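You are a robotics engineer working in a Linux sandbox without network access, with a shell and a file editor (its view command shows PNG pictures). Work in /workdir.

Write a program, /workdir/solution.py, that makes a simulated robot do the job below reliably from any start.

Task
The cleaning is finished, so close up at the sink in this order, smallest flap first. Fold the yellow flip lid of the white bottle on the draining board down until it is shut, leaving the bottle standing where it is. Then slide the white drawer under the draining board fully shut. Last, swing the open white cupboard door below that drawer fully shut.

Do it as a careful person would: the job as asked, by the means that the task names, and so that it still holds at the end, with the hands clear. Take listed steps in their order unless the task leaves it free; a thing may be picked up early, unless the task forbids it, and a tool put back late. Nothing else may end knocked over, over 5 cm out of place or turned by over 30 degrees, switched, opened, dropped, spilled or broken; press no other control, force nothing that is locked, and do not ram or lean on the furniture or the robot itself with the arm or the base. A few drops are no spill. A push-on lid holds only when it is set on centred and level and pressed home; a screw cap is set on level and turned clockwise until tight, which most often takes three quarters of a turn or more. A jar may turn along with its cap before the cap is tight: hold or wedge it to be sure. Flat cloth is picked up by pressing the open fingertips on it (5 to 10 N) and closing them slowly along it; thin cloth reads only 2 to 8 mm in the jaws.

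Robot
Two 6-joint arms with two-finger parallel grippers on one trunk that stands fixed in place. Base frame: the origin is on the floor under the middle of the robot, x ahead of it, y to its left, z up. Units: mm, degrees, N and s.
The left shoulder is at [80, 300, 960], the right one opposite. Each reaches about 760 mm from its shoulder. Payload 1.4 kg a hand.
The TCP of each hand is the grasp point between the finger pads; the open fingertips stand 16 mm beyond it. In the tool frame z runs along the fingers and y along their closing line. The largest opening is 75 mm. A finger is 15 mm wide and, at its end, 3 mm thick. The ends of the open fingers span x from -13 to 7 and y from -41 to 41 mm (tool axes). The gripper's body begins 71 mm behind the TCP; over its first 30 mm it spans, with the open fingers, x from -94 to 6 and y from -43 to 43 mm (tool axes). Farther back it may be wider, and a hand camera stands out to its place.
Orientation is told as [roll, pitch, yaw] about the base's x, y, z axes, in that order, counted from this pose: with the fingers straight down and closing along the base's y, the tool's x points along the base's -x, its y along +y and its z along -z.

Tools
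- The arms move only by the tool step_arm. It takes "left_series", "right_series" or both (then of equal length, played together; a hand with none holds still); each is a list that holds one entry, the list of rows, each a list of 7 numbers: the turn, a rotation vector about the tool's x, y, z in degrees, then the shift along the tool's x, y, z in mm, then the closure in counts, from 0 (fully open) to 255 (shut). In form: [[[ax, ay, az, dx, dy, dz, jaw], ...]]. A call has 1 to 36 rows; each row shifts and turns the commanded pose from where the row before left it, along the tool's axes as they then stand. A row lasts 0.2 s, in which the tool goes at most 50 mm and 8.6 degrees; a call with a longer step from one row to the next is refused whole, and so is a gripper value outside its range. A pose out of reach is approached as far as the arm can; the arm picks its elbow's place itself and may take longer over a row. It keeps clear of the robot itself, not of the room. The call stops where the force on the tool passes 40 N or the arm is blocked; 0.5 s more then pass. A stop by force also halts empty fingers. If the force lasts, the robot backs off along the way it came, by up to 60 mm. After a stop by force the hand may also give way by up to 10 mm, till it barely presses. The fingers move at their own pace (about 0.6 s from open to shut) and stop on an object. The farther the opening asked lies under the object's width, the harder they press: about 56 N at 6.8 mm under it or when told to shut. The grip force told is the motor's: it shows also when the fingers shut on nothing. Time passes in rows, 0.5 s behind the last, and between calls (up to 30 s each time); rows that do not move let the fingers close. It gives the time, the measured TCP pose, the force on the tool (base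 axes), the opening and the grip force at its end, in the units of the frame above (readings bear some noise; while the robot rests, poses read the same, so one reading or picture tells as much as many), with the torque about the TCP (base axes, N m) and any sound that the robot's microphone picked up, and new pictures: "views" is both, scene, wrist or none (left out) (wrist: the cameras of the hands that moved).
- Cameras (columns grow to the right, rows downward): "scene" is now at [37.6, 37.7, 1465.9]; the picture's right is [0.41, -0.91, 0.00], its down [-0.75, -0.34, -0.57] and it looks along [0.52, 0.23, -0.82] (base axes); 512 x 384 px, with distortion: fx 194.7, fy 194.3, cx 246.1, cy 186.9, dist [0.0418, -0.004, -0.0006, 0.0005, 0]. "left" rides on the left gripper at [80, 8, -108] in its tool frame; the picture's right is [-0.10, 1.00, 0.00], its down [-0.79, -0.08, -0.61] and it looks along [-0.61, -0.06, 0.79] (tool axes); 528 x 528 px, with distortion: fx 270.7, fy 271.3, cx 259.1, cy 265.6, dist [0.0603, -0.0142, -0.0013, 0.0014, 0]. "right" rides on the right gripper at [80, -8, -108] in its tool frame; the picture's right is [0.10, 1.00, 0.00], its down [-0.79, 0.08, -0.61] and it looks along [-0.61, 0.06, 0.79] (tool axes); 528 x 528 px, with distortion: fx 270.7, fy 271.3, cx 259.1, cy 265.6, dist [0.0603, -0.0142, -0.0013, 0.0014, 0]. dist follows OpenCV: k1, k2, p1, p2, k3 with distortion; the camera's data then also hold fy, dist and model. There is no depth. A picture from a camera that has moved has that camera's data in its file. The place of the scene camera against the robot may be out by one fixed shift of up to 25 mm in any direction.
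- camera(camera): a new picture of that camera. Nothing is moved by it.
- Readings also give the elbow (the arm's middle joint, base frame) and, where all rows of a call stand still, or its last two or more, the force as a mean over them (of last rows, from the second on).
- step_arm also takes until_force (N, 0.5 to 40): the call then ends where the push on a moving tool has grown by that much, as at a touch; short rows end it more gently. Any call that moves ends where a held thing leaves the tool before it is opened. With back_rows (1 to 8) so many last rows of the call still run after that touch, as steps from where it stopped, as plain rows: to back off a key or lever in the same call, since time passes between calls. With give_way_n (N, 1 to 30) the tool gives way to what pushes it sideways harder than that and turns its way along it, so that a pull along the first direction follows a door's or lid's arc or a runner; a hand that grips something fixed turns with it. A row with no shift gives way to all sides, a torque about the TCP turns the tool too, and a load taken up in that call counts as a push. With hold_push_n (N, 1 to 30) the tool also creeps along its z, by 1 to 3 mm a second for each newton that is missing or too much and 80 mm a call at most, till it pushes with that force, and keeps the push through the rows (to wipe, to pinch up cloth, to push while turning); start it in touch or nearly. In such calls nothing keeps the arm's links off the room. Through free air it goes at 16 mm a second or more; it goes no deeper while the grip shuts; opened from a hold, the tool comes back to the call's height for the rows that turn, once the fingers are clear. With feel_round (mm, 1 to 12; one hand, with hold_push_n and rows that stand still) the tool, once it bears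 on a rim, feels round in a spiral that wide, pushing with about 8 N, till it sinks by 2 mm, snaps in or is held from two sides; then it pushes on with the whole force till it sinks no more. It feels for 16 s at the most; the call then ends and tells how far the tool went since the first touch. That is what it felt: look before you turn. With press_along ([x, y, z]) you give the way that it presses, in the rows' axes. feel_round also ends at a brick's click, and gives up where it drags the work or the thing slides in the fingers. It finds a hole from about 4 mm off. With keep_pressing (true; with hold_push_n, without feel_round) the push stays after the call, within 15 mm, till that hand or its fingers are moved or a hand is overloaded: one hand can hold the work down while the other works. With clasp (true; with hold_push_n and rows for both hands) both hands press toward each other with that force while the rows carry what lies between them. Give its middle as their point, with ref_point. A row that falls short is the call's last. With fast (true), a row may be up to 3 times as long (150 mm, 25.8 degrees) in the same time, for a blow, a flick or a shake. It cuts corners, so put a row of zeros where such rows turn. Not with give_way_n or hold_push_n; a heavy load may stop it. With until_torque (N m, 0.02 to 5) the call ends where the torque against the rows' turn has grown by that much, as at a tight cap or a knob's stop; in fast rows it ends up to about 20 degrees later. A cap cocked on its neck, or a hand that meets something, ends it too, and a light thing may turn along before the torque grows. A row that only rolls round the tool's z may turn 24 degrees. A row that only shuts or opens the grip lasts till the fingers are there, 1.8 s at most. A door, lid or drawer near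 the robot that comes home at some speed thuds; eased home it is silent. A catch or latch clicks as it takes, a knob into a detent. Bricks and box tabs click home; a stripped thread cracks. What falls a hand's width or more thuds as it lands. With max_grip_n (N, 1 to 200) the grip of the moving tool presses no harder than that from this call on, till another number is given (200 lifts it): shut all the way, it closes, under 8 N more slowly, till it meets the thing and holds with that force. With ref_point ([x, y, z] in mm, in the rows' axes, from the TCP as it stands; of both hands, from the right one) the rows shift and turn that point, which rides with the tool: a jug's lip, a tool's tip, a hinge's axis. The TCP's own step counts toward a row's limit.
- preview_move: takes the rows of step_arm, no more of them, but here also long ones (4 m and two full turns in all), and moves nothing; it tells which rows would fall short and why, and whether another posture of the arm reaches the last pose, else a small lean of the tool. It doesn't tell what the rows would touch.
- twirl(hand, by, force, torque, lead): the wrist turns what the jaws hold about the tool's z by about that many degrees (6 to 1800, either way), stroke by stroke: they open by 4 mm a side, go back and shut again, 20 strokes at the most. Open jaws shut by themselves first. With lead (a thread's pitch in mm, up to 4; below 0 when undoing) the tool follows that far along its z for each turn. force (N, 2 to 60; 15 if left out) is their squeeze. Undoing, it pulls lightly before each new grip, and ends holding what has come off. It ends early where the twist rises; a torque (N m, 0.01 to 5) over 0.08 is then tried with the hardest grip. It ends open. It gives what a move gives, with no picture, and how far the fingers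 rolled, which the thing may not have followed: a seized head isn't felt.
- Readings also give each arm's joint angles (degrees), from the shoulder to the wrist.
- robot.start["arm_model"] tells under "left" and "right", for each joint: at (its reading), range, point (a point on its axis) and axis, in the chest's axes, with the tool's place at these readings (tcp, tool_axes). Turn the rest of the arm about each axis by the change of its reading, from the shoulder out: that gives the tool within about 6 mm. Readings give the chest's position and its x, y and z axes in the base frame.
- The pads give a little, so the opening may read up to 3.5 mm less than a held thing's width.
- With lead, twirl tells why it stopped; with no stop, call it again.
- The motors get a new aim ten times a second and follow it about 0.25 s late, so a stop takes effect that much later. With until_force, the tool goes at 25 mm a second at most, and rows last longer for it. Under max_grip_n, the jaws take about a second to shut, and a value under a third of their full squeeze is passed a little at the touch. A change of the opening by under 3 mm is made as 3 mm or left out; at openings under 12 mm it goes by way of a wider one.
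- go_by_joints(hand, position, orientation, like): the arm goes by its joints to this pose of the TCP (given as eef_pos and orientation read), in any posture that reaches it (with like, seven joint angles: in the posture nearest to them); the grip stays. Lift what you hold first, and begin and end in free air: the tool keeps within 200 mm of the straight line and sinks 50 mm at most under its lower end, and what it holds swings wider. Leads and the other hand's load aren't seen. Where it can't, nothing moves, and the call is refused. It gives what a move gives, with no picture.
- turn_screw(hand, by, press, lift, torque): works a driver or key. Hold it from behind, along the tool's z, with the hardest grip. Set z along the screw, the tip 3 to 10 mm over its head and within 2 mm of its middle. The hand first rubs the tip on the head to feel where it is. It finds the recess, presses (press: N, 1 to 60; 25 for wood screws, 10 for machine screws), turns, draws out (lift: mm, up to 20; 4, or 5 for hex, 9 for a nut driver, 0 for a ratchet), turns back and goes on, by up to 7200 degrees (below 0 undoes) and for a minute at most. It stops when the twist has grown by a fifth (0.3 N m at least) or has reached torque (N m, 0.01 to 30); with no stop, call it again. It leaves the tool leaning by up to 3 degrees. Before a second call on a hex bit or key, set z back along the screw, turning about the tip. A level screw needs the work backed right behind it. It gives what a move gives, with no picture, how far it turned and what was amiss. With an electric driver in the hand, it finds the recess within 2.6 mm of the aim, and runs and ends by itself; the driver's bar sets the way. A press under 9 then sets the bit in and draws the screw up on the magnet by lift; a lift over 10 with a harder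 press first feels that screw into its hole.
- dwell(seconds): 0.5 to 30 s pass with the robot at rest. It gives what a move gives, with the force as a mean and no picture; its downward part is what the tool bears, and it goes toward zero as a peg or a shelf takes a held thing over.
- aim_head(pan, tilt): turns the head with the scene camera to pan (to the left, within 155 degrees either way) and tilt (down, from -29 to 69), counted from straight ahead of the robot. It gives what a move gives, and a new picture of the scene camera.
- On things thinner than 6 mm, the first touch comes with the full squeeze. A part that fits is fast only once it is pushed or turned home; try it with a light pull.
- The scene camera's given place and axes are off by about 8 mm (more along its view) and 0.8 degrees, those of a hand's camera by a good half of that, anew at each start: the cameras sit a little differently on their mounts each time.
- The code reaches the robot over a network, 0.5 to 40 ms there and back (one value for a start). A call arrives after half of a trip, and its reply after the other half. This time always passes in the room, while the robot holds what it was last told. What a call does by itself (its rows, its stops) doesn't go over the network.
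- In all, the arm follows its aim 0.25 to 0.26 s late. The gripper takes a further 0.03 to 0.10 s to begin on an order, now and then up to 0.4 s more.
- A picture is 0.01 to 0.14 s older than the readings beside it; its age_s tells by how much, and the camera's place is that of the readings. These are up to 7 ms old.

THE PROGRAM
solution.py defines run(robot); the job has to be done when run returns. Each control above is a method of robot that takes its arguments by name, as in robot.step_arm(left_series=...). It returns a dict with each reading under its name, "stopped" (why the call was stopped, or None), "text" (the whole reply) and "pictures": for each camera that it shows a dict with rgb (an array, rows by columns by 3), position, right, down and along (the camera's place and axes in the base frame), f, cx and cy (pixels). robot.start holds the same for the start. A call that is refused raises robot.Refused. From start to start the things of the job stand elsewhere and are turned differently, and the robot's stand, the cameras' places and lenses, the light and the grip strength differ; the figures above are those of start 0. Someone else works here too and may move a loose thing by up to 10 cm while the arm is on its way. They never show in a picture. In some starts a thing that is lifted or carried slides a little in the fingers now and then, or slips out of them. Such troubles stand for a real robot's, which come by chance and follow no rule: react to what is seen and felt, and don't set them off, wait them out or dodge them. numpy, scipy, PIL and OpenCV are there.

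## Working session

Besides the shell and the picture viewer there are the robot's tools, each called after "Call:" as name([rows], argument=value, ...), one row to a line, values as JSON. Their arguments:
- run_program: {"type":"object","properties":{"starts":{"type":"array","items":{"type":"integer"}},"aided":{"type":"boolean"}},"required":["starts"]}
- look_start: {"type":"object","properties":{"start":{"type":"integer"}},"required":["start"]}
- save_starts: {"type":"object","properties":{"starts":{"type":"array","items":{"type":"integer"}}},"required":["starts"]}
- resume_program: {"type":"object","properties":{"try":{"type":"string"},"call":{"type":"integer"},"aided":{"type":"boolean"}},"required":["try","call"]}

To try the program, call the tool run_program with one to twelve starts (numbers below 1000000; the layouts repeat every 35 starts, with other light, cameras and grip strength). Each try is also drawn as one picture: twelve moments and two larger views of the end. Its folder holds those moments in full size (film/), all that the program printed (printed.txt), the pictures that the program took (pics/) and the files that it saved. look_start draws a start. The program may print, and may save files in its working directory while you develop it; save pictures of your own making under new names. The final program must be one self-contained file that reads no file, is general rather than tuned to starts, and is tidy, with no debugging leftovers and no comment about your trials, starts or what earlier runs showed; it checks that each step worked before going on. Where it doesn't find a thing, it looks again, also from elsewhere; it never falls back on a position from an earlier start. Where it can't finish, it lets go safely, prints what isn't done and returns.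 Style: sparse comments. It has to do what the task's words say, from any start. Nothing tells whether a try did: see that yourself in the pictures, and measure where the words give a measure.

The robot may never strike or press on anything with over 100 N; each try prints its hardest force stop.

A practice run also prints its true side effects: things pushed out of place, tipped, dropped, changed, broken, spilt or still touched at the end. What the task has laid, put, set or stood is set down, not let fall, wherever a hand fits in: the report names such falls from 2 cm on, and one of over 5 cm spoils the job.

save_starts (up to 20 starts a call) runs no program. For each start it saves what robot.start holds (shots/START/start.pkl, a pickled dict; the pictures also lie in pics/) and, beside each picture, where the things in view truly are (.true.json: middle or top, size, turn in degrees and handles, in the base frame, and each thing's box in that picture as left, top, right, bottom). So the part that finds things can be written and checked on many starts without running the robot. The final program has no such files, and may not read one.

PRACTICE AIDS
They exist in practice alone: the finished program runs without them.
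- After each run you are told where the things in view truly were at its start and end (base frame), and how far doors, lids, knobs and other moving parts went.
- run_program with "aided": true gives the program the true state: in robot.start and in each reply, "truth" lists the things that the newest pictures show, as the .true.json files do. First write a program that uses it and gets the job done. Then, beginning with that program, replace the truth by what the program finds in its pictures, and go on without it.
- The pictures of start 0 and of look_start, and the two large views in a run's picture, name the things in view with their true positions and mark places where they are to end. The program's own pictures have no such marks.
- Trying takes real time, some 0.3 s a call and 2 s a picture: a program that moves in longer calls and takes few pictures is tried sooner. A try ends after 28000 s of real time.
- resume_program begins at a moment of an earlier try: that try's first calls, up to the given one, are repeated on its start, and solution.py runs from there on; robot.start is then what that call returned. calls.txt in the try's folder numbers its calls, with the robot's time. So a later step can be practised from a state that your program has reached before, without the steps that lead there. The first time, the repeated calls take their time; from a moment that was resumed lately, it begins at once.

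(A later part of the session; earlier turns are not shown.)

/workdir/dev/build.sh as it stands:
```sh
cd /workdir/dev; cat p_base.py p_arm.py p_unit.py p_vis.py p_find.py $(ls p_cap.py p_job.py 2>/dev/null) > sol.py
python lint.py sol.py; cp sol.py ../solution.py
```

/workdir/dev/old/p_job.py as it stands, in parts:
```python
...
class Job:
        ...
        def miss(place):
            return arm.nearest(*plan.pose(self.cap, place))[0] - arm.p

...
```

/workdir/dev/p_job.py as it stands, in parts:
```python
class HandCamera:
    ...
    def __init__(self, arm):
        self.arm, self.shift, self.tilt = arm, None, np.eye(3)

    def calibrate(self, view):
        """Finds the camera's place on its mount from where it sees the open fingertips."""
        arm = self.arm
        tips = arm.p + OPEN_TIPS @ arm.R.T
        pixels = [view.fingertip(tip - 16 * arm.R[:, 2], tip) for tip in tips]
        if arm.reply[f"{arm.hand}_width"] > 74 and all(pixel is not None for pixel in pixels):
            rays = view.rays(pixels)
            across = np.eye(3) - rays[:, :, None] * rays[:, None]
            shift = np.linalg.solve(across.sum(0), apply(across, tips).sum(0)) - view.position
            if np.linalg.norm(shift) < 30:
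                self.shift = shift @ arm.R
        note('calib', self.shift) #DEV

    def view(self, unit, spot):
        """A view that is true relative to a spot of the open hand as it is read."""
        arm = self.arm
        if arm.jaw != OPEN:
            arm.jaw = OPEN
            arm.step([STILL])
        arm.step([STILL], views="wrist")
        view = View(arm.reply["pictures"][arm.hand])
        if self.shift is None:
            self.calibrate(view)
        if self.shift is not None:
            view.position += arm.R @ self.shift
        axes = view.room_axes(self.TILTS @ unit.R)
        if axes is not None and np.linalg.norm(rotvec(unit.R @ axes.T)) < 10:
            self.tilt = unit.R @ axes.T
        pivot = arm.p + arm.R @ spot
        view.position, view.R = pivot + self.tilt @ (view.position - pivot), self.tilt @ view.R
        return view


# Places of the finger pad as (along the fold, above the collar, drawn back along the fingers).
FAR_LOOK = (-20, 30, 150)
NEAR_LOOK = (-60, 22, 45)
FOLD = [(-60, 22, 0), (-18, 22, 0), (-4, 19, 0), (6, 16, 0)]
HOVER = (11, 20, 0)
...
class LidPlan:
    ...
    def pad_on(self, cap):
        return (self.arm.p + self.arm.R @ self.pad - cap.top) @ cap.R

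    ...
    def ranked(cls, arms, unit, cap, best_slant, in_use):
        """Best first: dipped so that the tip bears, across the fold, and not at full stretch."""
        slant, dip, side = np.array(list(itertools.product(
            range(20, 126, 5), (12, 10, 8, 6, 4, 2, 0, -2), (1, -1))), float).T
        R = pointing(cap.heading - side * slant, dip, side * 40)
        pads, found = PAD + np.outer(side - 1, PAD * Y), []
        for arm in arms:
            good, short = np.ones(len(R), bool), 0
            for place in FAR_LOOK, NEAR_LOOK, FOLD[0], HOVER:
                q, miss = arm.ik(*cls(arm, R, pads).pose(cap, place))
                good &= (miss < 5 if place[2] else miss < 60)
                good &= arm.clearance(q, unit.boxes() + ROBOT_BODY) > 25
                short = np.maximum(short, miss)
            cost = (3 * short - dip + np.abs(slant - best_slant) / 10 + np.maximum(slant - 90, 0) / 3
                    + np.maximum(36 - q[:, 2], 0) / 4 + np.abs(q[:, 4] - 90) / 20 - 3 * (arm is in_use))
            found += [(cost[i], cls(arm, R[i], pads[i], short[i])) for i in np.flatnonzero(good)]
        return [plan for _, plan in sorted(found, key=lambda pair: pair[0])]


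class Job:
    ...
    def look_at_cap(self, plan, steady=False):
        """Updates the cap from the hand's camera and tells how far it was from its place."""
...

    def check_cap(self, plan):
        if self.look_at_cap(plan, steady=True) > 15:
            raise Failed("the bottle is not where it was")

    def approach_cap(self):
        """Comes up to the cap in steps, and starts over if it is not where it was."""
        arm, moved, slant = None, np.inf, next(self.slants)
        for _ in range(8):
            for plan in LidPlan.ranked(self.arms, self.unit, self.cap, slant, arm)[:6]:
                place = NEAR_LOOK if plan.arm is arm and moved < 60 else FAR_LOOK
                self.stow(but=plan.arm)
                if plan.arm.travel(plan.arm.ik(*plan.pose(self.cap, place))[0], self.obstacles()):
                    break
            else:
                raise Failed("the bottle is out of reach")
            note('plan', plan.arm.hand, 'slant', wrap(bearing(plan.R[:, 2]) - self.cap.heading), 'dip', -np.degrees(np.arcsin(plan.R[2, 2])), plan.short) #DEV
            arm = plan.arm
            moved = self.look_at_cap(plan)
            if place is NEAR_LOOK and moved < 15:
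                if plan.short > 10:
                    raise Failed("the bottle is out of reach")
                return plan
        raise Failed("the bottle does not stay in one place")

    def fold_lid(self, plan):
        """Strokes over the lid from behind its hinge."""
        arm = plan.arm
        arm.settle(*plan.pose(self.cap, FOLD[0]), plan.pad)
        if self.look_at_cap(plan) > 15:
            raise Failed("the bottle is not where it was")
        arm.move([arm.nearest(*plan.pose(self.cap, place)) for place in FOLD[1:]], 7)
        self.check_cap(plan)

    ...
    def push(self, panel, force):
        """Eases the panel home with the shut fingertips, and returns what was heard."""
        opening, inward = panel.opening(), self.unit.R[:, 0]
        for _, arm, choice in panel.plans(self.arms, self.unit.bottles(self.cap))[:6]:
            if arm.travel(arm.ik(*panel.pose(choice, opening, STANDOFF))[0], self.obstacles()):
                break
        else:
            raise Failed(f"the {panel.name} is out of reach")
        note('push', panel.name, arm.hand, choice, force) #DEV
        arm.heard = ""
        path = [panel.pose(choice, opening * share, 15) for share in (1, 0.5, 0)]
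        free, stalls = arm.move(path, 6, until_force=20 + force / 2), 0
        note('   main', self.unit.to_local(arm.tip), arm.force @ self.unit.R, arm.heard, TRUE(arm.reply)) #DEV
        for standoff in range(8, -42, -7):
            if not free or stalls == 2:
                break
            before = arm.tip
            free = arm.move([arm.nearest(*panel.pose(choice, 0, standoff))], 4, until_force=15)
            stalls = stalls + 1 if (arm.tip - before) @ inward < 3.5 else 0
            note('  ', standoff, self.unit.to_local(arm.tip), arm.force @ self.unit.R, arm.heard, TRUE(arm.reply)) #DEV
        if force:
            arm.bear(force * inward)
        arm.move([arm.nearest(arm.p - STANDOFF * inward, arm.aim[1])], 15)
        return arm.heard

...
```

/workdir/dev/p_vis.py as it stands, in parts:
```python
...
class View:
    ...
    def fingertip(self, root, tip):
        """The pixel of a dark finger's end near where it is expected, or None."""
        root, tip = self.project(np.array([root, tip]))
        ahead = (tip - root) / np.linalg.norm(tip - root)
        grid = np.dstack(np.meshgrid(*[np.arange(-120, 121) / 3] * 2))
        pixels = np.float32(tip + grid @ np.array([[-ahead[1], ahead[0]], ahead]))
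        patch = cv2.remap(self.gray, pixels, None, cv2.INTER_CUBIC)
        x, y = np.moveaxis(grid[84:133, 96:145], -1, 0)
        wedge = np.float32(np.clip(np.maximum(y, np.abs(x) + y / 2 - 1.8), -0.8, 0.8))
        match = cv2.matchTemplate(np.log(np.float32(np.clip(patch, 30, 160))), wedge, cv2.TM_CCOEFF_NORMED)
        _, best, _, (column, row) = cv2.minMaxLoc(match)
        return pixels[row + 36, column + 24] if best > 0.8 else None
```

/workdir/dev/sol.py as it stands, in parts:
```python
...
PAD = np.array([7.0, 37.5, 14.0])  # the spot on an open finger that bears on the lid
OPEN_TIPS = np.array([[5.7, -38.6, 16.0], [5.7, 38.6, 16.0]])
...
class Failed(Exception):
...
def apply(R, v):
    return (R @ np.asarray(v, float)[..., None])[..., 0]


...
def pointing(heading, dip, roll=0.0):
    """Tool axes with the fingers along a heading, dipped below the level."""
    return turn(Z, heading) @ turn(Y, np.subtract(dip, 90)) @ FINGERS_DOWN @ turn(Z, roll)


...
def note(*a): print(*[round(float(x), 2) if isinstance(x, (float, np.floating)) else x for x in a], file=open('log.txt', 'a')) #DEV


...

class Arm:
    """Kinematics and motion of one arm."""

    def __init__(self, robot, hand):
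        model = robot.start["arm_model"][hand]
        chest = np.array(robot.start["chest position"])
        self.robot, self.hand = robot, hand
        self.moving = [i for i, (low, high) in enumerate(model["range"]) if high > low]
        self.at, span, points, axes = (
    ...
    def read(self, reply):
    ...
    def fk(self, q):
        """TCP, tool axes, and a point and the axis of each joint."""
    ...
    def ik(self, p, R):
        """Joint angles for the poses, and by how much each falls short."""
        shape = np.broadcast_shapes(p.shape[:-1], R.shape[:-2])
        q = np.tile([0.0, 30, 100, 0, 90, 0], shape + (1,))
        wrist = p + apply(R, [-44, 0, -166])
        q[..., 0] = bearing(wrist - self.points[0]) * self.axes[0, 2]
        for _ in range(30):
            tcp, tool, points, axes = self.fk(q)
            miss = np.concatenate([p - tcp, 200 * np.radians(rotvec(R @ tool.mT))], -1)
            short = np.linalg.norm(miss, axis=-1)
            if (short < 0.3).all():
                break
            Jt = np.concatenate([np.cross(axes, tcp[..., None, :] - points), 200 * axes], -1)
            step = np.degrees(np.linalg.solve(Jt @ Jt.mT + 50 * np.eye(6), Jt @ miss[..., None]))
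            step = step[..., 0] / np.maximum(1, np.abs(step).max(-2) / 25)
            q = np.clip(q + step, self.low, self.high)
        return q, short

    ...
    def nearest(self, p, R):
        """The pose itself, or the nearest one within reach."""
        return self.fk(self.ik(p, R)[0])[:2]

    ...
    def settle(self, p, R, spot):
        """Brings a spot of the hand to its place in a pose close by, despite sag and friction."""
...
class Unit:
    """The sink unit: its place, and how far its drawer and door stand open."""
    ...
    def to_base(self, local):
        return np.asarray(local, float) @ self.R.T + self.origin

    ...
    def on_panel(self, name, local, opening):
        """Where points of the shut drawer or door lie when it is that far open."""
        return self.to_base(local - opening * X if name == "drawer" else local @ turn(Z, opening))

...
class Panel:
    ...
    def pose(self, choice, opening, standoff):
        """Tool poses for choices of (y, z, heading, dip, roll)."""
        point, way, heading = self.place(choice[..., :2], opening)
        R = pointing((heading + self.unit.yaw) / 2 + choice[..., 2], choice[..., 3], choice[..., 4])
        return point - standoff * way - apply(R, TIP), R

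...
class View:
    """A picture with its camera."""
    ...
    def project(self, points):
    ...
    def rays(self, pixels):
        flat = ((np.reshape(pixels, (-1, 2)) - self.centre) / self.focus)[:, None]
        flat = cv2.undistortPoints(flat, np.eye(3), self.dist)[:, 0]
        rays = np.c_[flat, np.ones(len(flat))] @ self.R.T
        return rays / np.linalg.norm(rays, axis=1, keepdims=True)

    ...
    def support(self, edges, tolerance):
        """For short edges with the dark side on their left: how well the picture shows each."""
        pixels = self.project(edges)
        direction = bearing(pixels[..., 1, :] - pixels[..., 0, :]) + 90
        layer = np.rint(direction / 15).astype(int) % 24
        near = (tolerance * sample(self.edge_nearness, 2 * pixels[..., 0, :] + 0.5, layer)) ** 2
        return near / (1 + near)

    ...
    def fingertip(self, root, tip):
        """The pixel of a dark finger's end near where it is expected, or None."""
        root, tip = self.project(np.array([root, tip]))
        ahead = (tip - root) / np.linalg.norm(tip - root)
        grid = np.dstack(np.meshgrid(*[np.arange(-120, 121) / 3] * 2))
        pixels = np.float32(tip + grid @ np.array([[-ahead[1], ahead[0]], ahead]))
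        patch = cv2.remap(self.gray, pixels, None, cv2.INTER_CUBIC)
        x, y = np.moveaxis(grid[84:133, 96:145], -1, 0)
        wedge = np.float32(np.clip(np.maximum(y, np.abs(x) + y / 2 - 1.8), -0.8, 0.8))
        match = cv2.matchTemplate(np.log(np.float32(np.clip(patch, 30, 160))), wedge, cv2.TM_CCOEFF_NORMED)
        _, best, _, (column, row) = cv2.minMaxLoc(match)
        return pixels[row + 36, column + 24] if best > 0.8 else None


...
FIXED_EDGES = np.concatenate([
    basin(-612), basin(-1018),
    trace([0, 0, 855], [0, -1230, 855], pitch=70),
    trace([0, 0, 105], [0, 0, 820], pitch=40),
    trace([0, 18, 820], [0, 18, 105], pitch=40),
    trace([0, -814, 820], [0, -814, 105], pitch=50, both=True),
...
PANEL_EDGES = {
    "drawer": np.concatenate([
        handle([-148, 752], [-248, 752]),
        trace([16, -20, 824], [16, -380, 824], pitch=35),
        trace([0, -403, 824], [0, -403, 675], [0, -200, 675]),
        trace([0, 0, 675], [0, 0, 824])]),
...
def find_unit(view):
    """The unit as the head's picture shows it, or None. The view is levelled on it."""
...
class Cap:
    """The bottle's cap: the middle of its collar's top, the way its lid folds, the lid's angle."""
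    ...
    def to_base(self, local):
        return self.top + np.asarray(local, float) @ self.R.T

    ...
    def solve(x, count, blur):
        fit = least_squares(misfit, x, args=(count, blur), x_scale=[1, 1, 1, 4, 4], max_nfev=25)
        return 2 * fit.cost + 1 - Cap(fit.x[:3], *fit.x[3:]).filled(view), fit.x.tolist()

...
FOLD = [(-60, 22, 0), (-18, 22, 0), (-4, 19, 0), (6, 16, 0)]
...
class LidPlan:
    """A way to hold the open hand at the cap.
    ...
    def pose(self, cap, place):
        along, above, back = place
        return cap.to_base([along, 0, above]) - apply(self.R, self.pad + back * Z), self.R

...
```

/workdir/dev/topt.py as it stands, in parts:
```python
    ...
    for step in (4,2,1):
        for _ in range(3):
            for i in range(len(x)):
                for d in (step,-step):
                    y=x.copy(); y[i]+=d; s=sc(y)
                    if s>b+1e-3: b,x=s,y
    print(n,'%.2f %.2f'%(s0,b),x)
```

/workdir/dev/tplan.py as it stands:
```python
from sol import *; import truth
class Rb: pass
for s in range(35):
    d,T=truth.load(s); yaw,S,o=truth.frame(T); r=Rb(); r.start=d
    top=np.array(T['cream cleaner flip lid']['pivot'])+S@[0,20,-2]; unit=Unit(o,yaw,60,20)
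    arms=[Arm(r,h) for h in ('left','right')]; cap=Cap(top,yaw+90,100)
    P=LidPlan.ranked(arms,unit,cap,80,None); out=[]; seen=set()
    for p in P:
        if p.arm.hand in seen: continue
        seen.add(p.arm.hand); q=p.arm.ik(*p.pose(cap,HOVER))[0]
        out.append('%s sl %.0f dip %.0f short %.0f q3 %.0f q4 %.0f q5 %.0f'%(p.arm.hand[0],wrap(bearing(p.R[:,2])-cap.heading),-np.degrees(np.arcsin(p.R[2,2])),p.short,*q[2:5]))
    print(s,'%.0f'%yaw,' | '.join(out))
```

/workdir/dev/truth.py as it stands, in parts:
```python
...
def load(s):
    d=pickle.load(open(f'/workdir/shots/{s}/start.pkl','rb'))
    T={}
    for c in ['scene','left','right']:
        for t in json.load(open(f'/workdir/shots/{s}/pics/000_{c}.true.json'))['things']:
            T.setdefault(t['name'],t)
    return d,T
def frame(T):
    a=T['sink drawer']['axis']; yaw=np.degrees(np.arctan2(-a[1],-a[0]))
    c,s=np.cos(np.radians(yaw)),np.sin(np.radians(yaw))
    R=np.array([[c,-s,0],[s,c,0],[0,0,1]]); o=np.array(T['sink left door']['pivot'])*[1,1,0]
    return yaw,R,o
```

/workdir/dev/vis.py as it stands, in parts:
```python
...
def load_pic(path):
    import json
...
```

```bash
cd /workdir/dev; cat > t1.py <<'E'
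from sol import *; import truth
class Rb: pass
d,T=truth.load(32); r=Rb(); r.start=d; arm=Arm(r,'left')
for top,hd,sl in ([744.7,201.3,1081.4],91.4,90),([633.5,474.4,1060.4],133.2,80):
  cap=Cap(top,hd-2,100); R=pointing(hd-sl,12,40); plan=LidPlan(arm,R,PAD)
  p,_=plan.pose(cap,FOLD[0])
  for dz in (0,-3,-10,10,22,50,115):
    q,s=arm.ik(p+dz*Z,R); print(dz,q,s,arm.nearest(p+dz*Z,R)[0]-p)
E
python t1.py
```

```text
0 [ 23.7  59.5  26.2  17.5 114.5 -34.5] 0.15988781167068694 [-0.1  0.1 -0.1]
-3 [ 23.7  58.7  28.4  16.1 114.5 -34.4] 0.09624228329401702 [-0.1  0.  -3. ]
-10 [ 23.7  57.4  32.5  13.2 114.5 -34.4] 0.0332767085843006 [ -0.   0. -10.]
10 [ 23.6  62.   24.   22.3 114.4 -34.5] 42.672083480642236 [ -2.2   1.  -28.7]
22 [ 23.6  66.1  24.   28.5 114.4 -34.6] 12.085914525570043 [ -9.6   4.2 -96.1]
50 [ 23.6  68.4  24.   38.2 114.3 -34.6] 114.06496142092486 [ -32.9   14.4 -148.3]
115 [ 23.6  65.5  24.   60.2 114.3 -34.7] 226.4274493873819 [ -97.3   42.6 -160.2]
0 [  4.7  60.4  26.9  24.4 146.  -21.7] 0.2983024719883095 [-0.2  0.  -0.1]
-3 [  4.7  59.8  28.8  23.2 146.  -21.7] 0.21357202361663583 [-0.2  0.  -3.1]
-10 [  4.7  58.6  32.6  20.5 146.  -21.6] 0.10655575970219368 [ -0.1   0.  -10. ]
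10 [  4.7  63.1  24.   29.5 146.  -21.7] 35.06973808228433 [ -2.9   0.3 -20.6]
22 [  4.7  63.   24.   32.6 145.9 -21.7] 89.76154989140349 [ -8.9   0.8 -25.8]
50 [  4.7  58.   24.   36.7 145.9 -21.5] 188.60382005313235 [-25.7   2.1  16.7]
115 [  4.7  67.9  24.   70.  145.6 -22.7] 309.5377871055771 [ -98.3    8.5 -115.1]
```

```bash
cd /workdir/dev; python - <<'E'
def sub(f,a,b):
    s=open(f).read(); assert s.count(a)==1,(f,a,s.count(a)); open(f,'w').write(s.replace(a,b))
sub('p_arm.py','''            step = np.degrees(np.linalg.solve(Jt @ Jt.mT''','''            pull = apply(Jt, miss)
            Jt[np.where(pull < 0, q <= self.low, q >= self.high)] = 0
            step = np.degrees(np.linalg.solve(Jt @ Jt.mT''')
E
sh build.sh; python t1.py; cat > t2.py <<'E'
from sol import *; import truth,time
class Rb: pass
d,T=truth.load(32); r=Rb(); r.start=d; rng=np.random.default_rng(0)
for hand in 'left','right':
  arm=Arm(r,hand)
  q=rng.uniform([-60,0,24,-40,50,-100],[60,90,130,60,160,100],(3000,6)); q[:1500,2]=24; q[1500:2000,4]=arm.high[4]
  p,R=arm.fk(q)[:2]; v=rng.normal(0,1,p.shape); v*=15/np.linalg.norm(v,axis=1)[:,None]
  q2,s=arm.ik(p+v,R); p2=arm.fk(q2)[0]; e=np.linalg.norm(p2-p-v,axis=1)
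  print(hand,np.percentile(s,[50,90,99,99.9,100]),np.percentile(e,[50,90,99,99.9,100]),(e>15).sum(), q[e>15][:5])
E
python t2.py; cat > ttip.py <<'E'
from sol import *; import sol,glob,re,sys,json,inspect
from vis import load_pic
src=inspect.getsource(View.fingertip).replace('return pixels[row + 36, column + 24] if best > 0.8 else None','return pixels[row + 36, column + 24], best')
import textwrap; exec(textwrap.dedent(src),sol.__dict__); 
for d in sorted(glob.glob('../runs/02[012]_*')):
  for hand in 'left','right':
    fs=sorted(glob.glob(f'{d}/pics/*_{hand}.png'))
    if len(fs)<3: continue
    sg=1 if hand=='left' else -1
    A=Rotation.from_matrix(np.array([[-0.10*sg,1,0],[-.79,-.08*sg,-.61],[-.61,-.06*sg,.79]]).T).as_matrix(); out=[]
    for f in fs:
        v=View(load_pic(f)); R=v.R@A.T; p=v.position-R@[80,8*sg,-108]
        out.append([np.r_[sol.fingertip(v,t-16*R[:,2],t)] for t in p+OPEN_TIPS@R.T])
    out=np.array(out); med=np.array([np.median(o[o[:,2]>np.percentile(o[:,2],50)-1e-9,:2],0) for o in out.transpose(1,0,2)])
    e=np.linalg.norm(out[:,:,:2]-med,axis=-1)
    print(d[8:],hand[0],' | '.join(' '.join('%d:%.1f'%(100*s,x) for s,x in zip(out[k,:,2],e[k])) for k in range(min(4,len(fs)))), ' worst>.8: %.1f'%(e[1:]*(out[1:,:,2]>.8)).max())
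E
OMP_NUM_THREADS=1 python ttip.py
```

```text
0 [ 23.7  59.5  26.2  17.5 114.5 -34.5] 0.15988781167068694 [-0.1  0.1 -0.1]
-3 [ 23.7  58.7  28.4  16.1 114.5 -34.4] 0.09624228329401702 [-0.1  0.  -3. ]
-10 [ 23.7  57.4  32.5  13.2 114.5 -34.4] 0.0332767085843006 [ -0.   0. -10.]
10 [ 23.6  62.9  24.   23.  114.4 -34.5] 3.0935502807727007 [ -1.9   0.9 -41.3]
22 [ 23.6  66.6  24.   29.  114.4 -34.6] 12.751088591512847 [ -10.5    4.6 -104.2]
50 [ 23.6  67.2  24.   36.6 114.3 -34.6] 30.048276786161765 [ -28.3   12.4 -131. ]
115 [ 23.4  61.2  24.   38.2 112.9 -36.5] 48.74864307786302 [-33.5  14.8 -69. ]
0 [  4.7  60.4  26.9  24.4 146.  -21.7] 0.2983024719883095 [-0.2  0.  -0.1]
-3 [  4.7  59.8  28.8  23.2 146.  -21.7] 0.21357202361663583 [-0.2  0.  -3.1]
-10 [  4.7  58.6  32.6  20.5 146.  -21.6] 0.10655575970219368 [ -0.1   0.  -10. ]
10 [  4.7  60.8  24.   26.6 145.9 -22. ] 40.70091849684614 [-2.   0.2 10. ]
22 [  4.7  66.8  24.   35.1 145.9 -22. ] 8.85677387726738 [-10.1   0.9 -70. ]
50 [  4.7  68.7  24.   42.9 145.7 -22.6] 24.811254617221362 [ -26.9    2.4 -101.1]
115 [  4.6  62.6  24.   42.7 144.2 -27.7] 40.890134143760804 [-28.8   3.4 -39. ]
left [  0.   22.1 195.4 233.  347.5] [  0.   55.1 193.4 216.  282.8] 414 [[-24.   38.   24.  -27.6 123.8  29.4]
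 [ 11.3  30.4  24.   49.   75.   24.6]
 [-42.1  87.5  24.   42.2 102.8 -53.5]
 [ 36.2  83.1  24.   13.9  98.7  86.2]
 [ 37.2  50.4  24.    1.3 140.   25.3]]
right [  0.   21.9 209.4 234.4 324.9] [  0.   55.8 198.4 214.8 217.6] 411 [[-38.2  83.1  24.   35.2 124.9   8.1]
 [-26.2  63.2  24.   -6.2  84.9 -88.4]
 [-47.7  42.5  24.  -18.7  96.7   7.2]
 [-14.1  64.1  24.  -10.4 140.5  85.7]
 [ 58.8  15.2  24.   13.6  60.1  44.1]]
020_start36 r 70:34.9 89:0.0 | 95:0.4 87:0.7 | 70:38.4 93:0.0 | 67:25.7 93:0.0  worst>.8: 0.7
020_start37 l 92:0.0 95:0.1 | 87:0.0 90:0.4 | 82:0.3 72:1.1 | 91:0.3 75:21.2  worst>.8: 2.2
020_start38 l 92:0.1 74:48.2 | 91:0.4 89:0.0 | 88:0.6 85:0.3 | 89:0.4 88:0.0  worst>.8: 0.7
020_start39 l 91:0.1 87:1.4 | 83:30.6 95:1.0 | 82:31.1 96:1.0 | 79:26.5 83:0.7  worst>.8: 31.1
020_start40 l 89:0.2 76:0.9 | 81:0.4 93:0.0 | 82:0.7 95:0.0 | 82:0.6 77:18.6  worst>.8: 3.7
020_start41 l 92:0.7 96:0.3 | 86:0.3 96:0.0 | 91:0.0 93:0.3 | 92:0.0 94:1.4  worst>.8: 6.5
020_start42 l 92:0.3 76:0.3 | 82:0.7 97:0.0 | 86:0.0 96:0.0 | 79:0.3 78:0.5  worst>.8: 10.7
020_start44 l 92:0.3 96:0.2 | 86:0.5 92:0.3 | 86:0.3 97:0.2 | 66:0.7 69:20.3  worst>.8: 7.5
020_start46 l 92:0.1 87:0.5 | 92:0.2 96:0.2 | 68:0.8 94:0.2 | 67:33.4 68:0.4  worst>.8: 6.8
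020_start47 l 93:0.3 96:0.0 | 89:0.7 90:0.5 | 91:0.0 91:0.3 | 92:0.0 80:0.5  worst>.8: 13.0
020_start48 l 93:0.0 94:0.3 | 90:0.5 95:0.1 | 91:0.0 94:0.3 | 92:0.0 95:0.1  worst>.8: 0.6
020_start49 l 94:0.5 73:6.0 | 72:39.9 97:6.0 | 70:17.2 95:6.3 | 70:36.6 68:6.1  worst>.8: 8.0
021_start35 l 93:0.0 81:0.3 | 91:0.3 89:0.0 | 91:0.7 89:0.0 | 88:0.0 94:0.0  worst>.8: 8.5
021_start38 l 92:0.3 74:47.9 | 91:0.0 89:0.3 | 83:20.4 95:0.0 | 85:0.3 96:0.3  worst>.8: 20.4
021_start50 l 94:0.0 95:1.1 | 93:0.0 97:0.3 | 92:0.0 97:0.0 | 90:1.5 87:0.5  worst>.8: 9.8
021_start51 l 94:0.3 71:50.2 | 93:0.0 91:0.4 | 66:4.2 95:0.3 | 81:27.8 97:0.1  worst>.8: 27.8
021_start52 l 94:0.4 94:0.4 | 92:0.3 95:0.3 | 93:0.3 90:0.4 | 92:0.6 95:0.3  worst>.8: 11.7
021_start53 l 93:1.3 76:3.0 | 89:1.2 98:0.2 | 82:21.8 98:0.2 | 78:19.3 97:0.2  worst>.8: 21.8
021_start54 r 55:49.1 86:0.3 | 85:0.3 91:0.4 | 67:27.6 91:0.6 | 87:0.3 83:0.5  worst>.8: 23.7
021_start55 l 93:0.3 97:0.1 | 91:0.3 84:2.9 | 92:0.0 86:0.4 | 92:0.0 86:0.7  worst>.8: 2.9
021_start56 l 92:0.5 68:34.9 | 91:0.2 97:0.5 | 83:27.3 97:0.0 | 80:21.0 83:0.0  worst>.8: 27.3
021_start57 l 91:0.3 84:0.3 | 89:0.0 94:0.0 | 81:36.1 92:0.0 | 83:28.0 88:0.3  worst>.8: 36.1
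021_start58 r 95:0.3 79:53.4 | 91:0.1 85:0.3 | 93:0.1 90:0.2 | 87:0.3 89:0.2  worst>.8: 12.1
021_start60 l 93:0.0 97:0.3 | 93:0.0 97:0.0 | 93:0.0 97:0.0 | 85:0.7 93:0.0  worst>.8: 5.1
022_start45 r 61:26.9 88:0.6 | 95:0.0 92:0.2 | 96:0.3 93:0.2 | 95:0.7 93:0.2  worst>.8: 0.7
022_start59 r 93:0.7 76:0.8 | 93:0.3 89:1.6 | 91:0.5 93:0.4 | 98:0.3 93:0.4  worst>.8: 32.0
022_start61 l 92:0.0 95:0.3 | 89:0.0 93:0.1 | 91:0.0 97:0.4 | 88:0.3 85:0.4  worst>.8: 9.8
022_start62 r 55:43.7 89:0.5 | 69:26.3 91:0.5 | 76:29.7 90:0.2 | 93:0.7 88:0.2  worst>.8: 11.2
022_start63 l 85:0.4 96:0.3 | 88:0.6 97:0.0 | 68:4.9 92:0.3 | 67:4.0 83:0.7  worst>.8: 8.7
022_start64 l 93:0.2 88:0.7 | 92:0.2 94:0.0 | 93:0.2 93:0.0 | 90:0.2 67:19.5  worst>.8: 7.3
022_start65 l 93:0.4 80:0.8 | 90:0.2 93:0.3 | 92:0.2 93:0.3 | 85:0.5 96:0.1  worst>.8: 7.5
022_start66 l 92:0.7 77:0.7 | 76:28.3 97:0.3 | 75:25.3 97:0.3 | 70:24.3 74:25.1  worst>.8: 21.8
022_start67 l 94:0.3 95:0.2 | 75:24.8 96:0.2 | 89:0.0 85:1.3 | 81:39.2 68:20.0  worst>.8: 39.2
022_start68 l 92:0.0 72:1.4 | 86:0.5 95:0.0 | 83:28.8 97:0.3 | 66:10.9 78:0.3  worst>.8: 28.8
022_start69 l 92:0.2 94:0.4 | 92:0.2 97:0.1 | 88:0.5 97:0.3 | 82:0.5 90:0.3  worst>.8: 8.7
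022_start80 r 57:43.3 89:0.4 | 94:0.3 93:0.2 | 95:0.0 93:0.2 | 97:0.7 93:0.2  worst>.8: 19.8
```

```bash
cd /workdir/dev; python - <<'E'
def sub(f,a,b):
    s=open(f).read(); assert s.count(a)==1,(f,a,s.count(a)); open(f,'w').write(s.replace(a,b))
s=open('p_arm.py').read()
a=s.index('            pull = apply(Jt, miss)'); b=s.index('        return q, short')
s=s[:a]+'''            wanted = q + joint_step(Jt, miss)
            stopped = (wanted < self.low) | (wanted > self.high)
            step = (np.clip(wanted, self.low, self.high) - q) * stopped
            step += joint_step(Jt * ~stopped[..., None], miss - apply(Jt.mT, np.radians(step)))
            step /= np.maximum(1, np.abs(step).max(-1, keepdims=True) / 25)
            q = np.clip(q + step, self.low, self.high)
'''+s[b:]
s=s.replace('''class Arm:''','''def joint_step(Jt, miss):
    """Damped least squares for the transposed Jacobian."""
    return np.degrees(np.linalg.solve(Jt @ Jt.mT + 50 * np.eye(6), Jt @ miss[..., None]))[..., 0]


class Arm:''')
open('p_arm.py','w').write(s)
E
sh build.sh; python t1.py; python t2.py; cat > ttip2.py <<'E'
from sol import *; import sol,glob,re,sys
from vis import load_pic
tiles=[]
for d,hand,k,i in [('020_start36','right',0,0),('020_start36','right',2,0),('020_start39','left',1,0),('020_start39','left',2,0),('020_start49','left',1,0),('020_start49','left',2,0),('021_start38','left',2,0),('021_start38','left',0,1),('021_start54','right',2,0),('021_start57','left',2,0),('022_start62','right',1,0),('022_start62','right',2,0),('022_start66','left',1,0),('022_start66','left',2,0),('022_start67','left',1,0),('022_start67','left',0,0)]:
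    f=sorted(glob.glob(f'../runs/{d}/pics/*_{hand}.png'))[k]; sg=1 if hand=='left' else -1
    A=Rotation.from_matrix(np.array([[-0.10*sg,1,0],[-.79,-.08*sg,-.61],[-.61,-.06*sg,.79]]).T).as_matrix()
    v=View(load_pic(f)); R=v.R@A.T; p=v.position-R@[80,8*sg,-108]; t=(p+OPEN_TIPS@R.T)[i]
    root,tip=v.project(np.array([t-16*R[:,2],t])); ahead=(tip-root)/np.linalg.norm(tip-root)
    grid = np.dstack(np.meshgrid(*[np.arange(-120, 121) / 3] * 2)); px=np.float32(tip + grid @ np.array([[-ahead[1], ahead[0]], ahead]))
    im=cv2.remap(v.rgb,px,None,cv2.INTER_CUBIC)[:,:,::-1].copy(); tiles.append(im)
cv2.imwrite('../v/a.png',np.vstack([np.hstack(tiles[i:i+4]) for i in range(0,16,4)]))
E
python ttip2.py
```

```text
0 [ 23.7  59.5  26.2  17.5 114.5 -34.5] 0.15988781167068694 [-0.1  0.1 -0.1]
-3 [ 23.7  58.7  28.4  16.1 114.5 -34.4] 0.09624228329401702 [-0.1  0.  -3. ]
-10 [ 23.7  57.4  32.5  13.2 114.5 -34.4] 0.0332767085843006 [ -0.   0. -10.]
10 [ 23.6  59.7  24.   19.  114.2 -34.7] 2.4900988972492937 [-1.5  0.7  9.2]
22 [ 23.6  58.7  24.   19.2 113.9 -35. ] 6.252684219910559 [-3.7  1.6 20. ]
50 [ 23.4  56.5  24.   19.6 113.2 -35.8] 15.535739402536038 [-9.   4.  44.7]
115 [ 23.2  51.8  24.   19.3 111.4 -37.9] 39.62929138533597 [-22.    9.5  99.3]
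0 [  4.7  60.4  26.9  24.4 146.  -21.7] 0.2983024719883095 [-0.2  0.  -0.1]
-3 [  4.7  59.8  28.8  23.2 146.  -21.7] 0.21357202361663583 [-0.2  0.  -3.1]
-10 [  4.7  58.6  32.6  20.5 146.  -21.6] 0.10655575970219368 [ -0.1   0.  -10. ]
10 [  4.7  60.9  24.   26.2 145.8 -22.2] 1.9414825924058883 [-1.1  0.2  9.5]
22 [  4.7  59.9  24.   26.1 145.5 -23.1] 5.061286606592053 [-2.8  0.4 20.7]
50 [  4.7  57.6  24.   25.7 144.8 -25.3] 12.837711384582764 [-7.1  0.9 46.3]
115 [  4.7  52.7  24.   23.5 143.1 -31. ] 33.45351543608331 [-18.1   2.  103.5]
left [  0.    7.   12.1  69.4 427.4] [  0.    5.1  11.3  17.  398. ] 5 [[ 48.8   1.2  24.  -30.3 146.   92. ]
 [ -6.7  90.   24.   21.   99.2  59.4]
 [ 33.9  89.9  24.  -21.7 121.3 -78.7]
 [-10.   88.7  24.  -23.8  78.  -52.1]
 [-24.   79.6 112.9  50.7 163.  -90. ]]
right [  0.    7.   12.9 265.1 418.4] [  0.    5.3  12.  177.5 232.2] 8 [[-36.   89.1  24.   -4.6 111.5  70.9]
 [-32.    2.9  24.  -15.9 156.5  96.4]
 [ -7.   89.2  24.  -37.4 126.6 -23.5]
 [-38.4  89.8  24.  -17.1  64.6  85.7]
 [ -6.2   5.6  24.  -17.8 154.8  90. ]]
```

View /workdir/v/a.png

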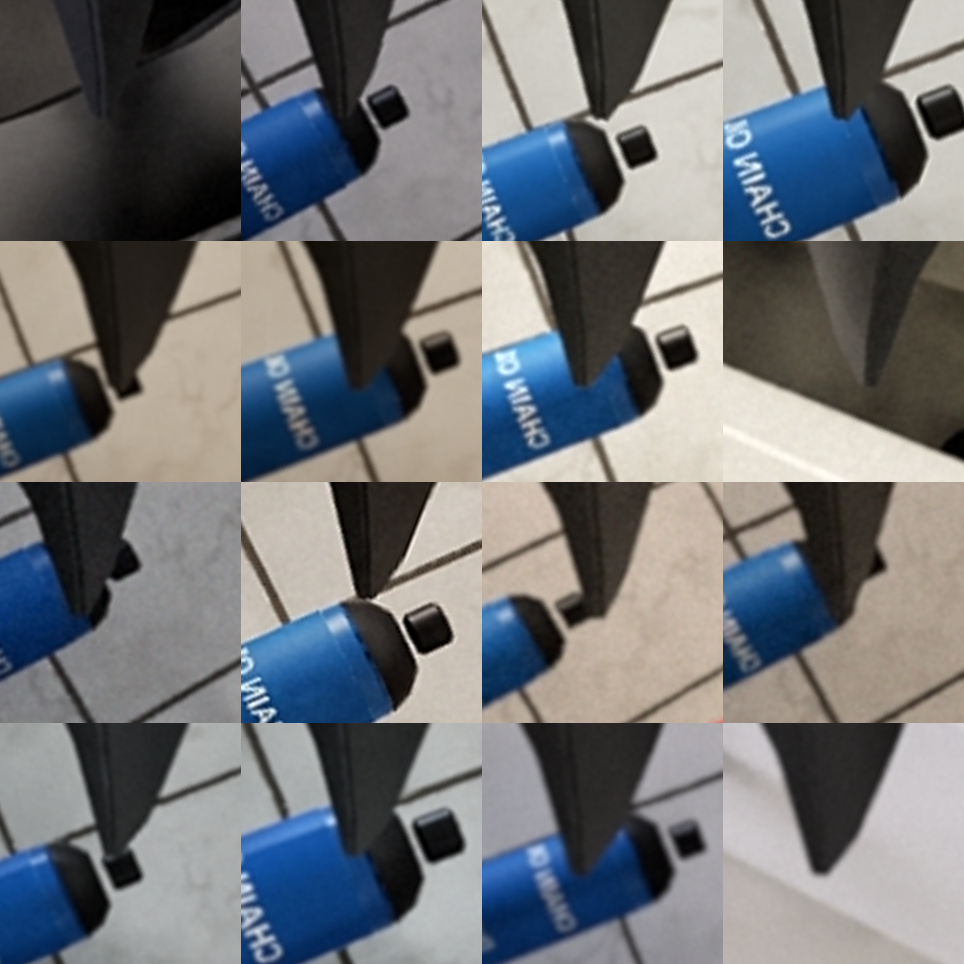

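```bash
cd /workdir/dev; cat > ttip3.py <<'E'
from sol import *; import sol,glob,re,sys,json,inspect
from vis import load_pic
grid = np.dstack(np.meshgrid(*[np.arange(-135, 136) / 3] * 2))
def det(v,root,tip,up,down,half,maxch):
    root, tip = v.project(np.array([root, tip])); ahead = (tip - root) / np.linalg.norm(tip - root)
    pixels = np.float32(tip + grid @ np.array([[-ahead[1], ahead[0]], ahead]))
    patch = cv2.remap(v.rgb.max(-1) if maxch else v.gray, pixels, None, cv2.INTER_CUBIC)
    x, y = np.moveaxis(grid[135-3*up:136+3*down, 135-3*half:136+3*half], -1, 0)
    wedge = np.float32(np.clip(np.maximum(y, np.abs(x) + y / 2 - 1.8), -0.8, 0.8))
    match = cv2.matchTemplate(np.log(np.float32(np.clip(patch, 30, 160))), wedge, cv2.TM_CCOEFF_NORMED)
    _, best, _, (column, row) = cv2.minMaxLoc(match)
    return np.r_[pixels[row + 3*up, column + 3*half], best]
runs=[]
for d in sorted(glob.glob('../runs/0[12]*_*')):
  if int(d[8:11])<19: continue
  for hand in 'left','right':
    fs=sorted(glob.glob(f'{d}/pics/*_{hand}.png'))
    if len(fs)<3: continue
    sg=1 if hand=='left' else -1
    A=Rotation.from_matrix(np.array([[-0.10*sg,1,0],[-.79,-.08*sg,-.61],[-.61,-.06*sg,.79]]).T).as_matrix(); vs=[]
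    for f in fs[:3]+fs[-1:]:
        v=View(load_pic(f)); R=v.R@A.T; p=v.position-R@[80,8*sg,-108]; vs.append((v,R,p+OPEN_TIPS@R.T))
    runs.append((d[8:],vs))
for par in (12,4,8,0),(12,4,8,1),(16,6,12,1),(20,6,14,1),(20,8,16,1):
    good=[];bad=[];first=[];res=[];sh=[]
    for d,vs in runs:
        out=np.array([[det(v,t-16*R[:,2],t,*par) for t in tips] for v,R,tips in vs])
        best=out[out[:,:,2].argmax(0),[0,1]]; e=np.linalg.norm(out[:,:,:2]-best[:,:2],axis=-1)
        good+=list(out[:,:,2][e<2]); bad+=list(out[:,:,2][e>=2]); first.append([out[:k,:,2].max(0).min() for k in (2,3)])
        v,R,tips=vs[1]; rays=v.rays(best[:,:2]); across = np.eye(3) - rays[:, :, None] * rays[:, None]
        c=np.linalg.solve(across.sum(0), apply(across, tips).sum(0)); res.append(np.linalg.norm(apply(across,tips-c))); sh.append((c-v.position)@R)
    print(par,'good',np.percentile(good,[10,25,50])*100,'bad',np.sort(bad)[-5:]*100,'by far',np.sort(np.array(first)[:,0])[:6]*100,'by near',np.sort(np.array(first)[:,1])[:4]*100,'res',np.sort(res)[-3:])
print(np.mean(sh,0),np.std(sh,0),np.abs(sh).max(0))
E
OMP_NUM_THREADS=1 python ttip3.py
```

```text
(12, 4, 8, 0) good [85.9 89.9 92.7] bad [83.5 83.6 83.6 84.1 84.5] by far [72.2 74.1 85.3 85.9 88.2 89.3] by near [77.  85.9 88.2 89.4] res [0.7 0.7 0.9]
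(12, 4, 8, 1) good [86.9 90.7 93. ] bad [92.7 93.  93.  93.2 94.2] by far [73.2 82.1 83.8 86.  87.9 88.3] by near [82.2 86.  87.9 88.5] res [10.5 10.9 12.1]
(16, 6, 12, 1) good [85.6 89.3 91.7] bad [90.4 90.4 91.1 91.3 91.5] by far [74.9 77.5 81.3 83.3 87.6 87.6] by near [81.  81.3 87.8 88.1] res [6.1 6.9 7.4]
(20, 6, 14, 1) good [83.8 88.3 90.8] bad [86.2 86.8 87.3 87.3 92.5] by far [73.6 77.9 81.1 81.4 85.2 85.4] by near [78.9 81.1 85.4 86. ] res [0.7 0.8 0.9]
(20, 8, 16, 1) good [83.4 88.4 91.1] bad [86.3 86.8 86.8 87.9 88. ] by far [74.  75.9 79.8 81.9 83.  84.8] by near [78.4 79.8 84.6 86.3] res [0.7 0.7 0.9]
[-0.1 -0.7 -1.6] [4.  3.2 3.7] [8.5 7.  7.8]
```

```bash
cd /workdir/dev; python - <<'E'
def sub(f,a,b):
    s=open(f).read(); assert s.count(a)==1,(f,a,s.count(a)); open(f,'w').write(s.replace(a,b))
sub('p_vis.py','''"""The pixel of a dark finger's end near where it is expected, or None."""''','''"""The best match for a dark finger's end near where it is expected: score and pixel."""''')
sub('p_vis.py','''return pixels[row + 36, column + 24] if best > 0.8 else None''','''return best, pixels[row + 36, column + 24].tolist()''')
s=open('p_job.py').read()
a=s.index('        self.arm, self.shift, self.tilt = arm'); b=s.index("        note('calib'")
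s=s[:a]+'''        self.arm, self.shift, self.tilt = arm, None, np.eye(3)
        self.sightings = [(-np.inf, None)] * 2
        self.calibrate(View(arm.reply["pictures"][arm.hand]))

    def calibrate(self, view):
        """Finds the camera's place on its mount from its best sightings of the open fingertips."""
        arm = self.arm
        if self.shift is not None or arm.reply[f"{arm.hand}_width"] < 74:
            return
        tips = arm.p + OPEN_TIPS @ arm.R.T
        self.sightings = [max(best, view.fingertip(tip - 16 * arm.R[:, 2], tip))
                          for best, tip in zip(self.sightings, tips)]
        scores, pixels = zip(*self.sightings)
        rays = view.rays(pixels)
        across = np.eye(3) - rays[:, :, None] * rays[:, None]
        place = np.linalg.solve(across.sum(0), apply(across, tips).sum(0))
        agree = np.linalg.norm(apply(across, tips - place)) < 2
        if min(scores) > 0.85 and agree and np.linalg.norm(place - view.position) < 20:
            self.shift = (place - view.position) @ arm.R
'''+s[b:]
open('p_job.py','w').write(s)
sub('p_job.py',"note('calib', self.shift)","note('calib', arm.hand, self.shift, np.array(scores) * 100)")
sub('p_job.py','''        if self.shift is None:
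            self.calibrate(view)
''','''        self.calibrate(view)
''')
sub('p_job.py','''FAR_LOOK = (-20, 30, 150)
NEAR_LOOK = (-60, 22, 45)
FOLD = [(-60, 22, 0), (-18, 22, 0), (-4, 19, 0), (6, 16, 0)]''','''FAR_LOOKS = [(-20, 30, 150), (-20, 70, 150), (-50, 100, 130)]
NEAR_LOOK = (-60, 27, 45)
FOLD = [(-60, 27, 0), (-18, 27, 0), (-4, 22, 0), (6, 16, 0)]''')
sub('p_job.py','''            good, short = np.ones(len(R), bool), 0
            for place in FAR_LOOK, NEAR_LOOK, FOLD[0], HOVER:''','''            good, short, elbow = np.ones(len(R), bool), 0, 180
            for place in FAR_LOOKS[0], NEAR_LOOK, FOLD[0], HOVER:''')
sub('p_job.py','''                short = np.maximum(short, miss)
''','''                short, elbow = np.maximum(short, miss), np.minimum(elbow, q[:, 2])
''')
sub('p_job.py','np.maximum(36 - q[:, 2], 0) / 4','np.maximum(36 - elbow, 0) / 4')
sub('p_job.py','''        for _ in range(8):
            for plan in LidPlan.ranked(self.arms, self.unit, self.cap, slant, arm)[:6]:
                place = NEAR_LOOK if plan.arm is arm and moved < 60 else FAR_LOOK
''','''        for far_look in 3 * FAR_LOOKS:
            for plan in LidPlan.ranked(self.arms, self.unit, self.cap, slant, arm)[:6]:
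                sure = plan.arm is arm and moved < 60 and self.cameras[arm].shift is not None
                place = NEAR_LOOK if sure else far_look
''')
sub('p_job.py','''            if place is NEAR_LOOK and moved < 15:''','''            if sure and moved < 15:''')
sub('p_job.py','''raise Failed("the bottle does not stay in one place")''','''raise Failed("the bottle's place could not be made sure of")''')
sub('p_job.py','''        arm.settle(*plan.pose(self.cap, FOLD[0]), plan.pad)
        if self.look_at_cap(plan) > 15:
            raise Failed("the bottle is not where it was")
''','''        for _ in range(3):
            arm.settle(*plan.pose(self.cap, FOLD[0]), plan.pad)
            self.check_cap(plan, steady=False)
            _, aside, above = plan.pad_on(self.cap)
            if abs(aside) < 10 and abs(above - FOLD[0][1]) < 7:
                break
        else:
            raise Failed("the finger could not be brought behind the lid")
''')
sub('p_job.py','''    def check_cap(self, plan):
        if self.look_at_cap(plan, steady=True) > 15:''','''    def check_cap(self, plan, steady=True):
        if self.look_at_cap(plan, steady) > 15:''')
sub('p_job.py','opening * share, 15)','opening * share, 22)')
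sub('p_job.py','range(8, -42, -7)','range(15, -42, -7)')
sub('p_job.py','standoff))], 4, until_force=15)','standoff))], 2, until_force=12)')
E
sh build.sh; OMP_NUM_THREADS=1 python tplan.py | cut -c1-110; cat tov.py | head -20; ls ../runs/022_start80/pics | grep scene | head -4
```

```text
0 45 l sl -95 dip 12 short 0 q3 113 q4 -8 q5 142 | r sl -95 dip -2 short 22 q3 24 q4 -10 q5 106
1 -45 r sl -75 dip 12 short 0 q3 40 q4 19 q5 147 | l sl -85 dip 8 short 0 q3 32 q4 5 q5 82
2 -0 l sl -90 dip 12 short 0 q3 57 q4 -0 q5 101
3 45 l sl -80 dip 12 short 0 q3 102 q4 -8 q5 139
4 45 l sl -85 dip 12 short 0 q3 77 q4 -1 q5 137
5 45 l sl -80 dip 12 short 0 q3 78 q4 -2 q5 137
6 -45 r sl -75 dip 12 short 0 q3 38 q4 20 q5 146 | l sl -90 dip 6 short 0 q3 27 q4 4 q5 76
7 45 l sl -80 dip 12 short 0 q3 107 q4 -9 q5 139
8 45 l sl -80 dip 12 short 0 q3 115 q4 -12 q5 133
9 -0 l sl -85 dip 12 short 0 q3 59 q4 0 q5 113
10 -45 r sl -50 dip 8 short 0 q3 31 q4 6 q5 112
11 45 l sl -80 dip 12 short 0 q3 120 q4 -11 q5 137
12 -0 l sl -100 dip 12 short 0 q3 48 q4 3 q5 87
13 -0 l sl -95 dip 12 short 0 q3 63 q4 -2 q5 111 | r sl -75 dip 8 short 0 q3 27 q4 8 q5 107
14 45 l sl -80 dip 12 short 0 q3 119 q4 -10 q5 139
15 -0 l sl -80 dip 12 short 0 q3 67 q4 -1 q5 126 | r sl -75 dip 4 short 0 q3 31 q4 -0 q5 113
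16 45 l sl -80 dip 12 short 0 q3 89 q4 -4 q5 140
17 -0 l sl -95 dip 12 short 0 q3 59 q4 -0 q5 109 | r sl -75 dip -2 short 4 q3 24 q4 -7 q5 108
18 45 l sl -80 dip 12 short 0 q3 78 q4 2 q5 145
19 -45 r sl -75 dip 12 short 0 q3 39 q4 19 q5 147 | l sl -90 dip 8 short 0 q3 30 q4 6 q5 76
20 -0 l sl -80 dip 12 short 0 q3 71 q4 -3 q5 125 | r sl -70 dip 4 short 0 q3 29 q4 0 q5 107
21 45 l sl -80 dip 12 short 0 q3 75 q4 -1 q5 136
22 45 l sl -85 dip 12 short 0 q3 90 q4 -3 q5 142
23 -0 r sl -80 dip 12 short 0 q3 44 q4 6 q5 105 | l sl -120 dip 8 short 0 q3 61 q4 -8 q5 87
24 -45 r sl -55 dip 8 short 0 q3 31 q4 6 q5 112
25 -0 l sl -95 dip 12 short 0 q3 51 q4 2 q5 94
26 -0 r sl -80 dip 12 short 0 q3 69 q4 -3 q5 118 | l sl -80 dip 12 short 0 q3 77 q4 -3 q5 134
27 -45 r sl -75 dip 12 short 0 q3 40 q4 19 q5 147 | l sl -85 dip 10 short 0 q3 29 q4 10 q5 82
28 -0 l sl -85 dip 12 short 0 q3 56 q4 1 q5 107
29 -0 l sl -80 dip 12 short 0 q3 70 q4 -2 q5 126 | r sl -70 dip 6 short 0 q3 28 q4 4 q5 107
30 45 l sl -80 dip 12 short 0 q3 114 q4 -12 q5 133
31 45 l sl -80 dip 12 short 0 q3 71 q4 4 q5 143
32 -0 l sl -90 dip 12 short 0 q3 56 q4 1 q5 106
33 45 l sl -80 dip 12 short 0 q3 71 q4 4 q5 143
34 -0 l sl -90 dip 12 short 0 q3 56 q4 1 q5 106
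from sol import *; import sys
from vis import load_pic
tiles=[]
for f in sys.argv[1:]:
    v=View(load_pic(f)); u=find_unit(v); print(f,v.fits[:6])
    im=cv2.resize(v.rgb[:,:,::-1],None,fx=2,fy=2,interpolation=cv2.INTER_CUBIC)
    if u:
        E=u.to_base(FIXED_EDGES); s=v.support(E,1.0)
        for p,k in zip(v.project(E[:,0]),s): cv2.circle(im,tuple((2*p+.5).astype(int).tolist()),2,(0,200,0) if k>.4 else (0,0,255),-1)
    tiles.append(im)
cv2.imwrite('../v/a.png',np.vstack(tiles))
000_scene.json
000_scene.png
006_scene.json
006_scene.png
```

```bash
cd /workdir/dev; cat > t3.py <<'E'
from sol import *; import sys,truth,glob
from vis import load_pic
tiles=[]
d,T=truth.load(10); yaw,S,o=truth.frame(T); print(d['head pan, tilt'],yaw,o)
for f in sorted(glob.glob('../runs/022_start80/pics/*scene.png'))[1:3]:
    v=View(load_pic(f)); p0=v.position.copy(); u=find_unit(v); print(f,v.fits[:3],p0,v.R[:,2])
    im=cv2.resize(v.rgb[:,:,::-1],None,fx=1.5,fy=1.5,interpolation=cv2.INTER_CUBIC)
    u=u or Unit([726,71,0],-44.9)
    E=np.r_[u.to_base(FIXED_EDGES),u.on_panel('drawer',PANEL_EDGES['drawer'],60),u.on_panel('door',PANEL_EDGES['door'],20)]; s=v.support(E,1.0)
    for p,k in zip(v.project(E[:,0]),s): cv2.circle(im,tuple((1.5*p+.25).astype(int).tolist()),1,(0,200,0) if k>.4 else (0,0,255),-1)
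    tiles.append(im)
cv2.imwrite('../v/a.png',np.hstack(tiles))
E
python t3.py
```

```text
[-6.6, 49.3] -45.0 [737.  59.   0.]
../runs/022_start80/pics/006_scene.png [[119, 43, 44, 32, 1018, 362, 17], [118, 37, 52, 29, 1152, 469, -8], [117, 38, 48, 31, 1194, 487, -32]] [  49.6   15.9 1471.5] [ 0.6  0.1 -0.8]
../runs/022_start80/pics/007_scene.png [[167, 51, 69, 47, 726, 72, 18], [126, 43, 53, 31, 1085, 438, 26], [125, 48, 48, 29, 1011, 361, 21]] [  60.   -10.3 1484.1] [ 0.7 -0.1 -0.7]
```

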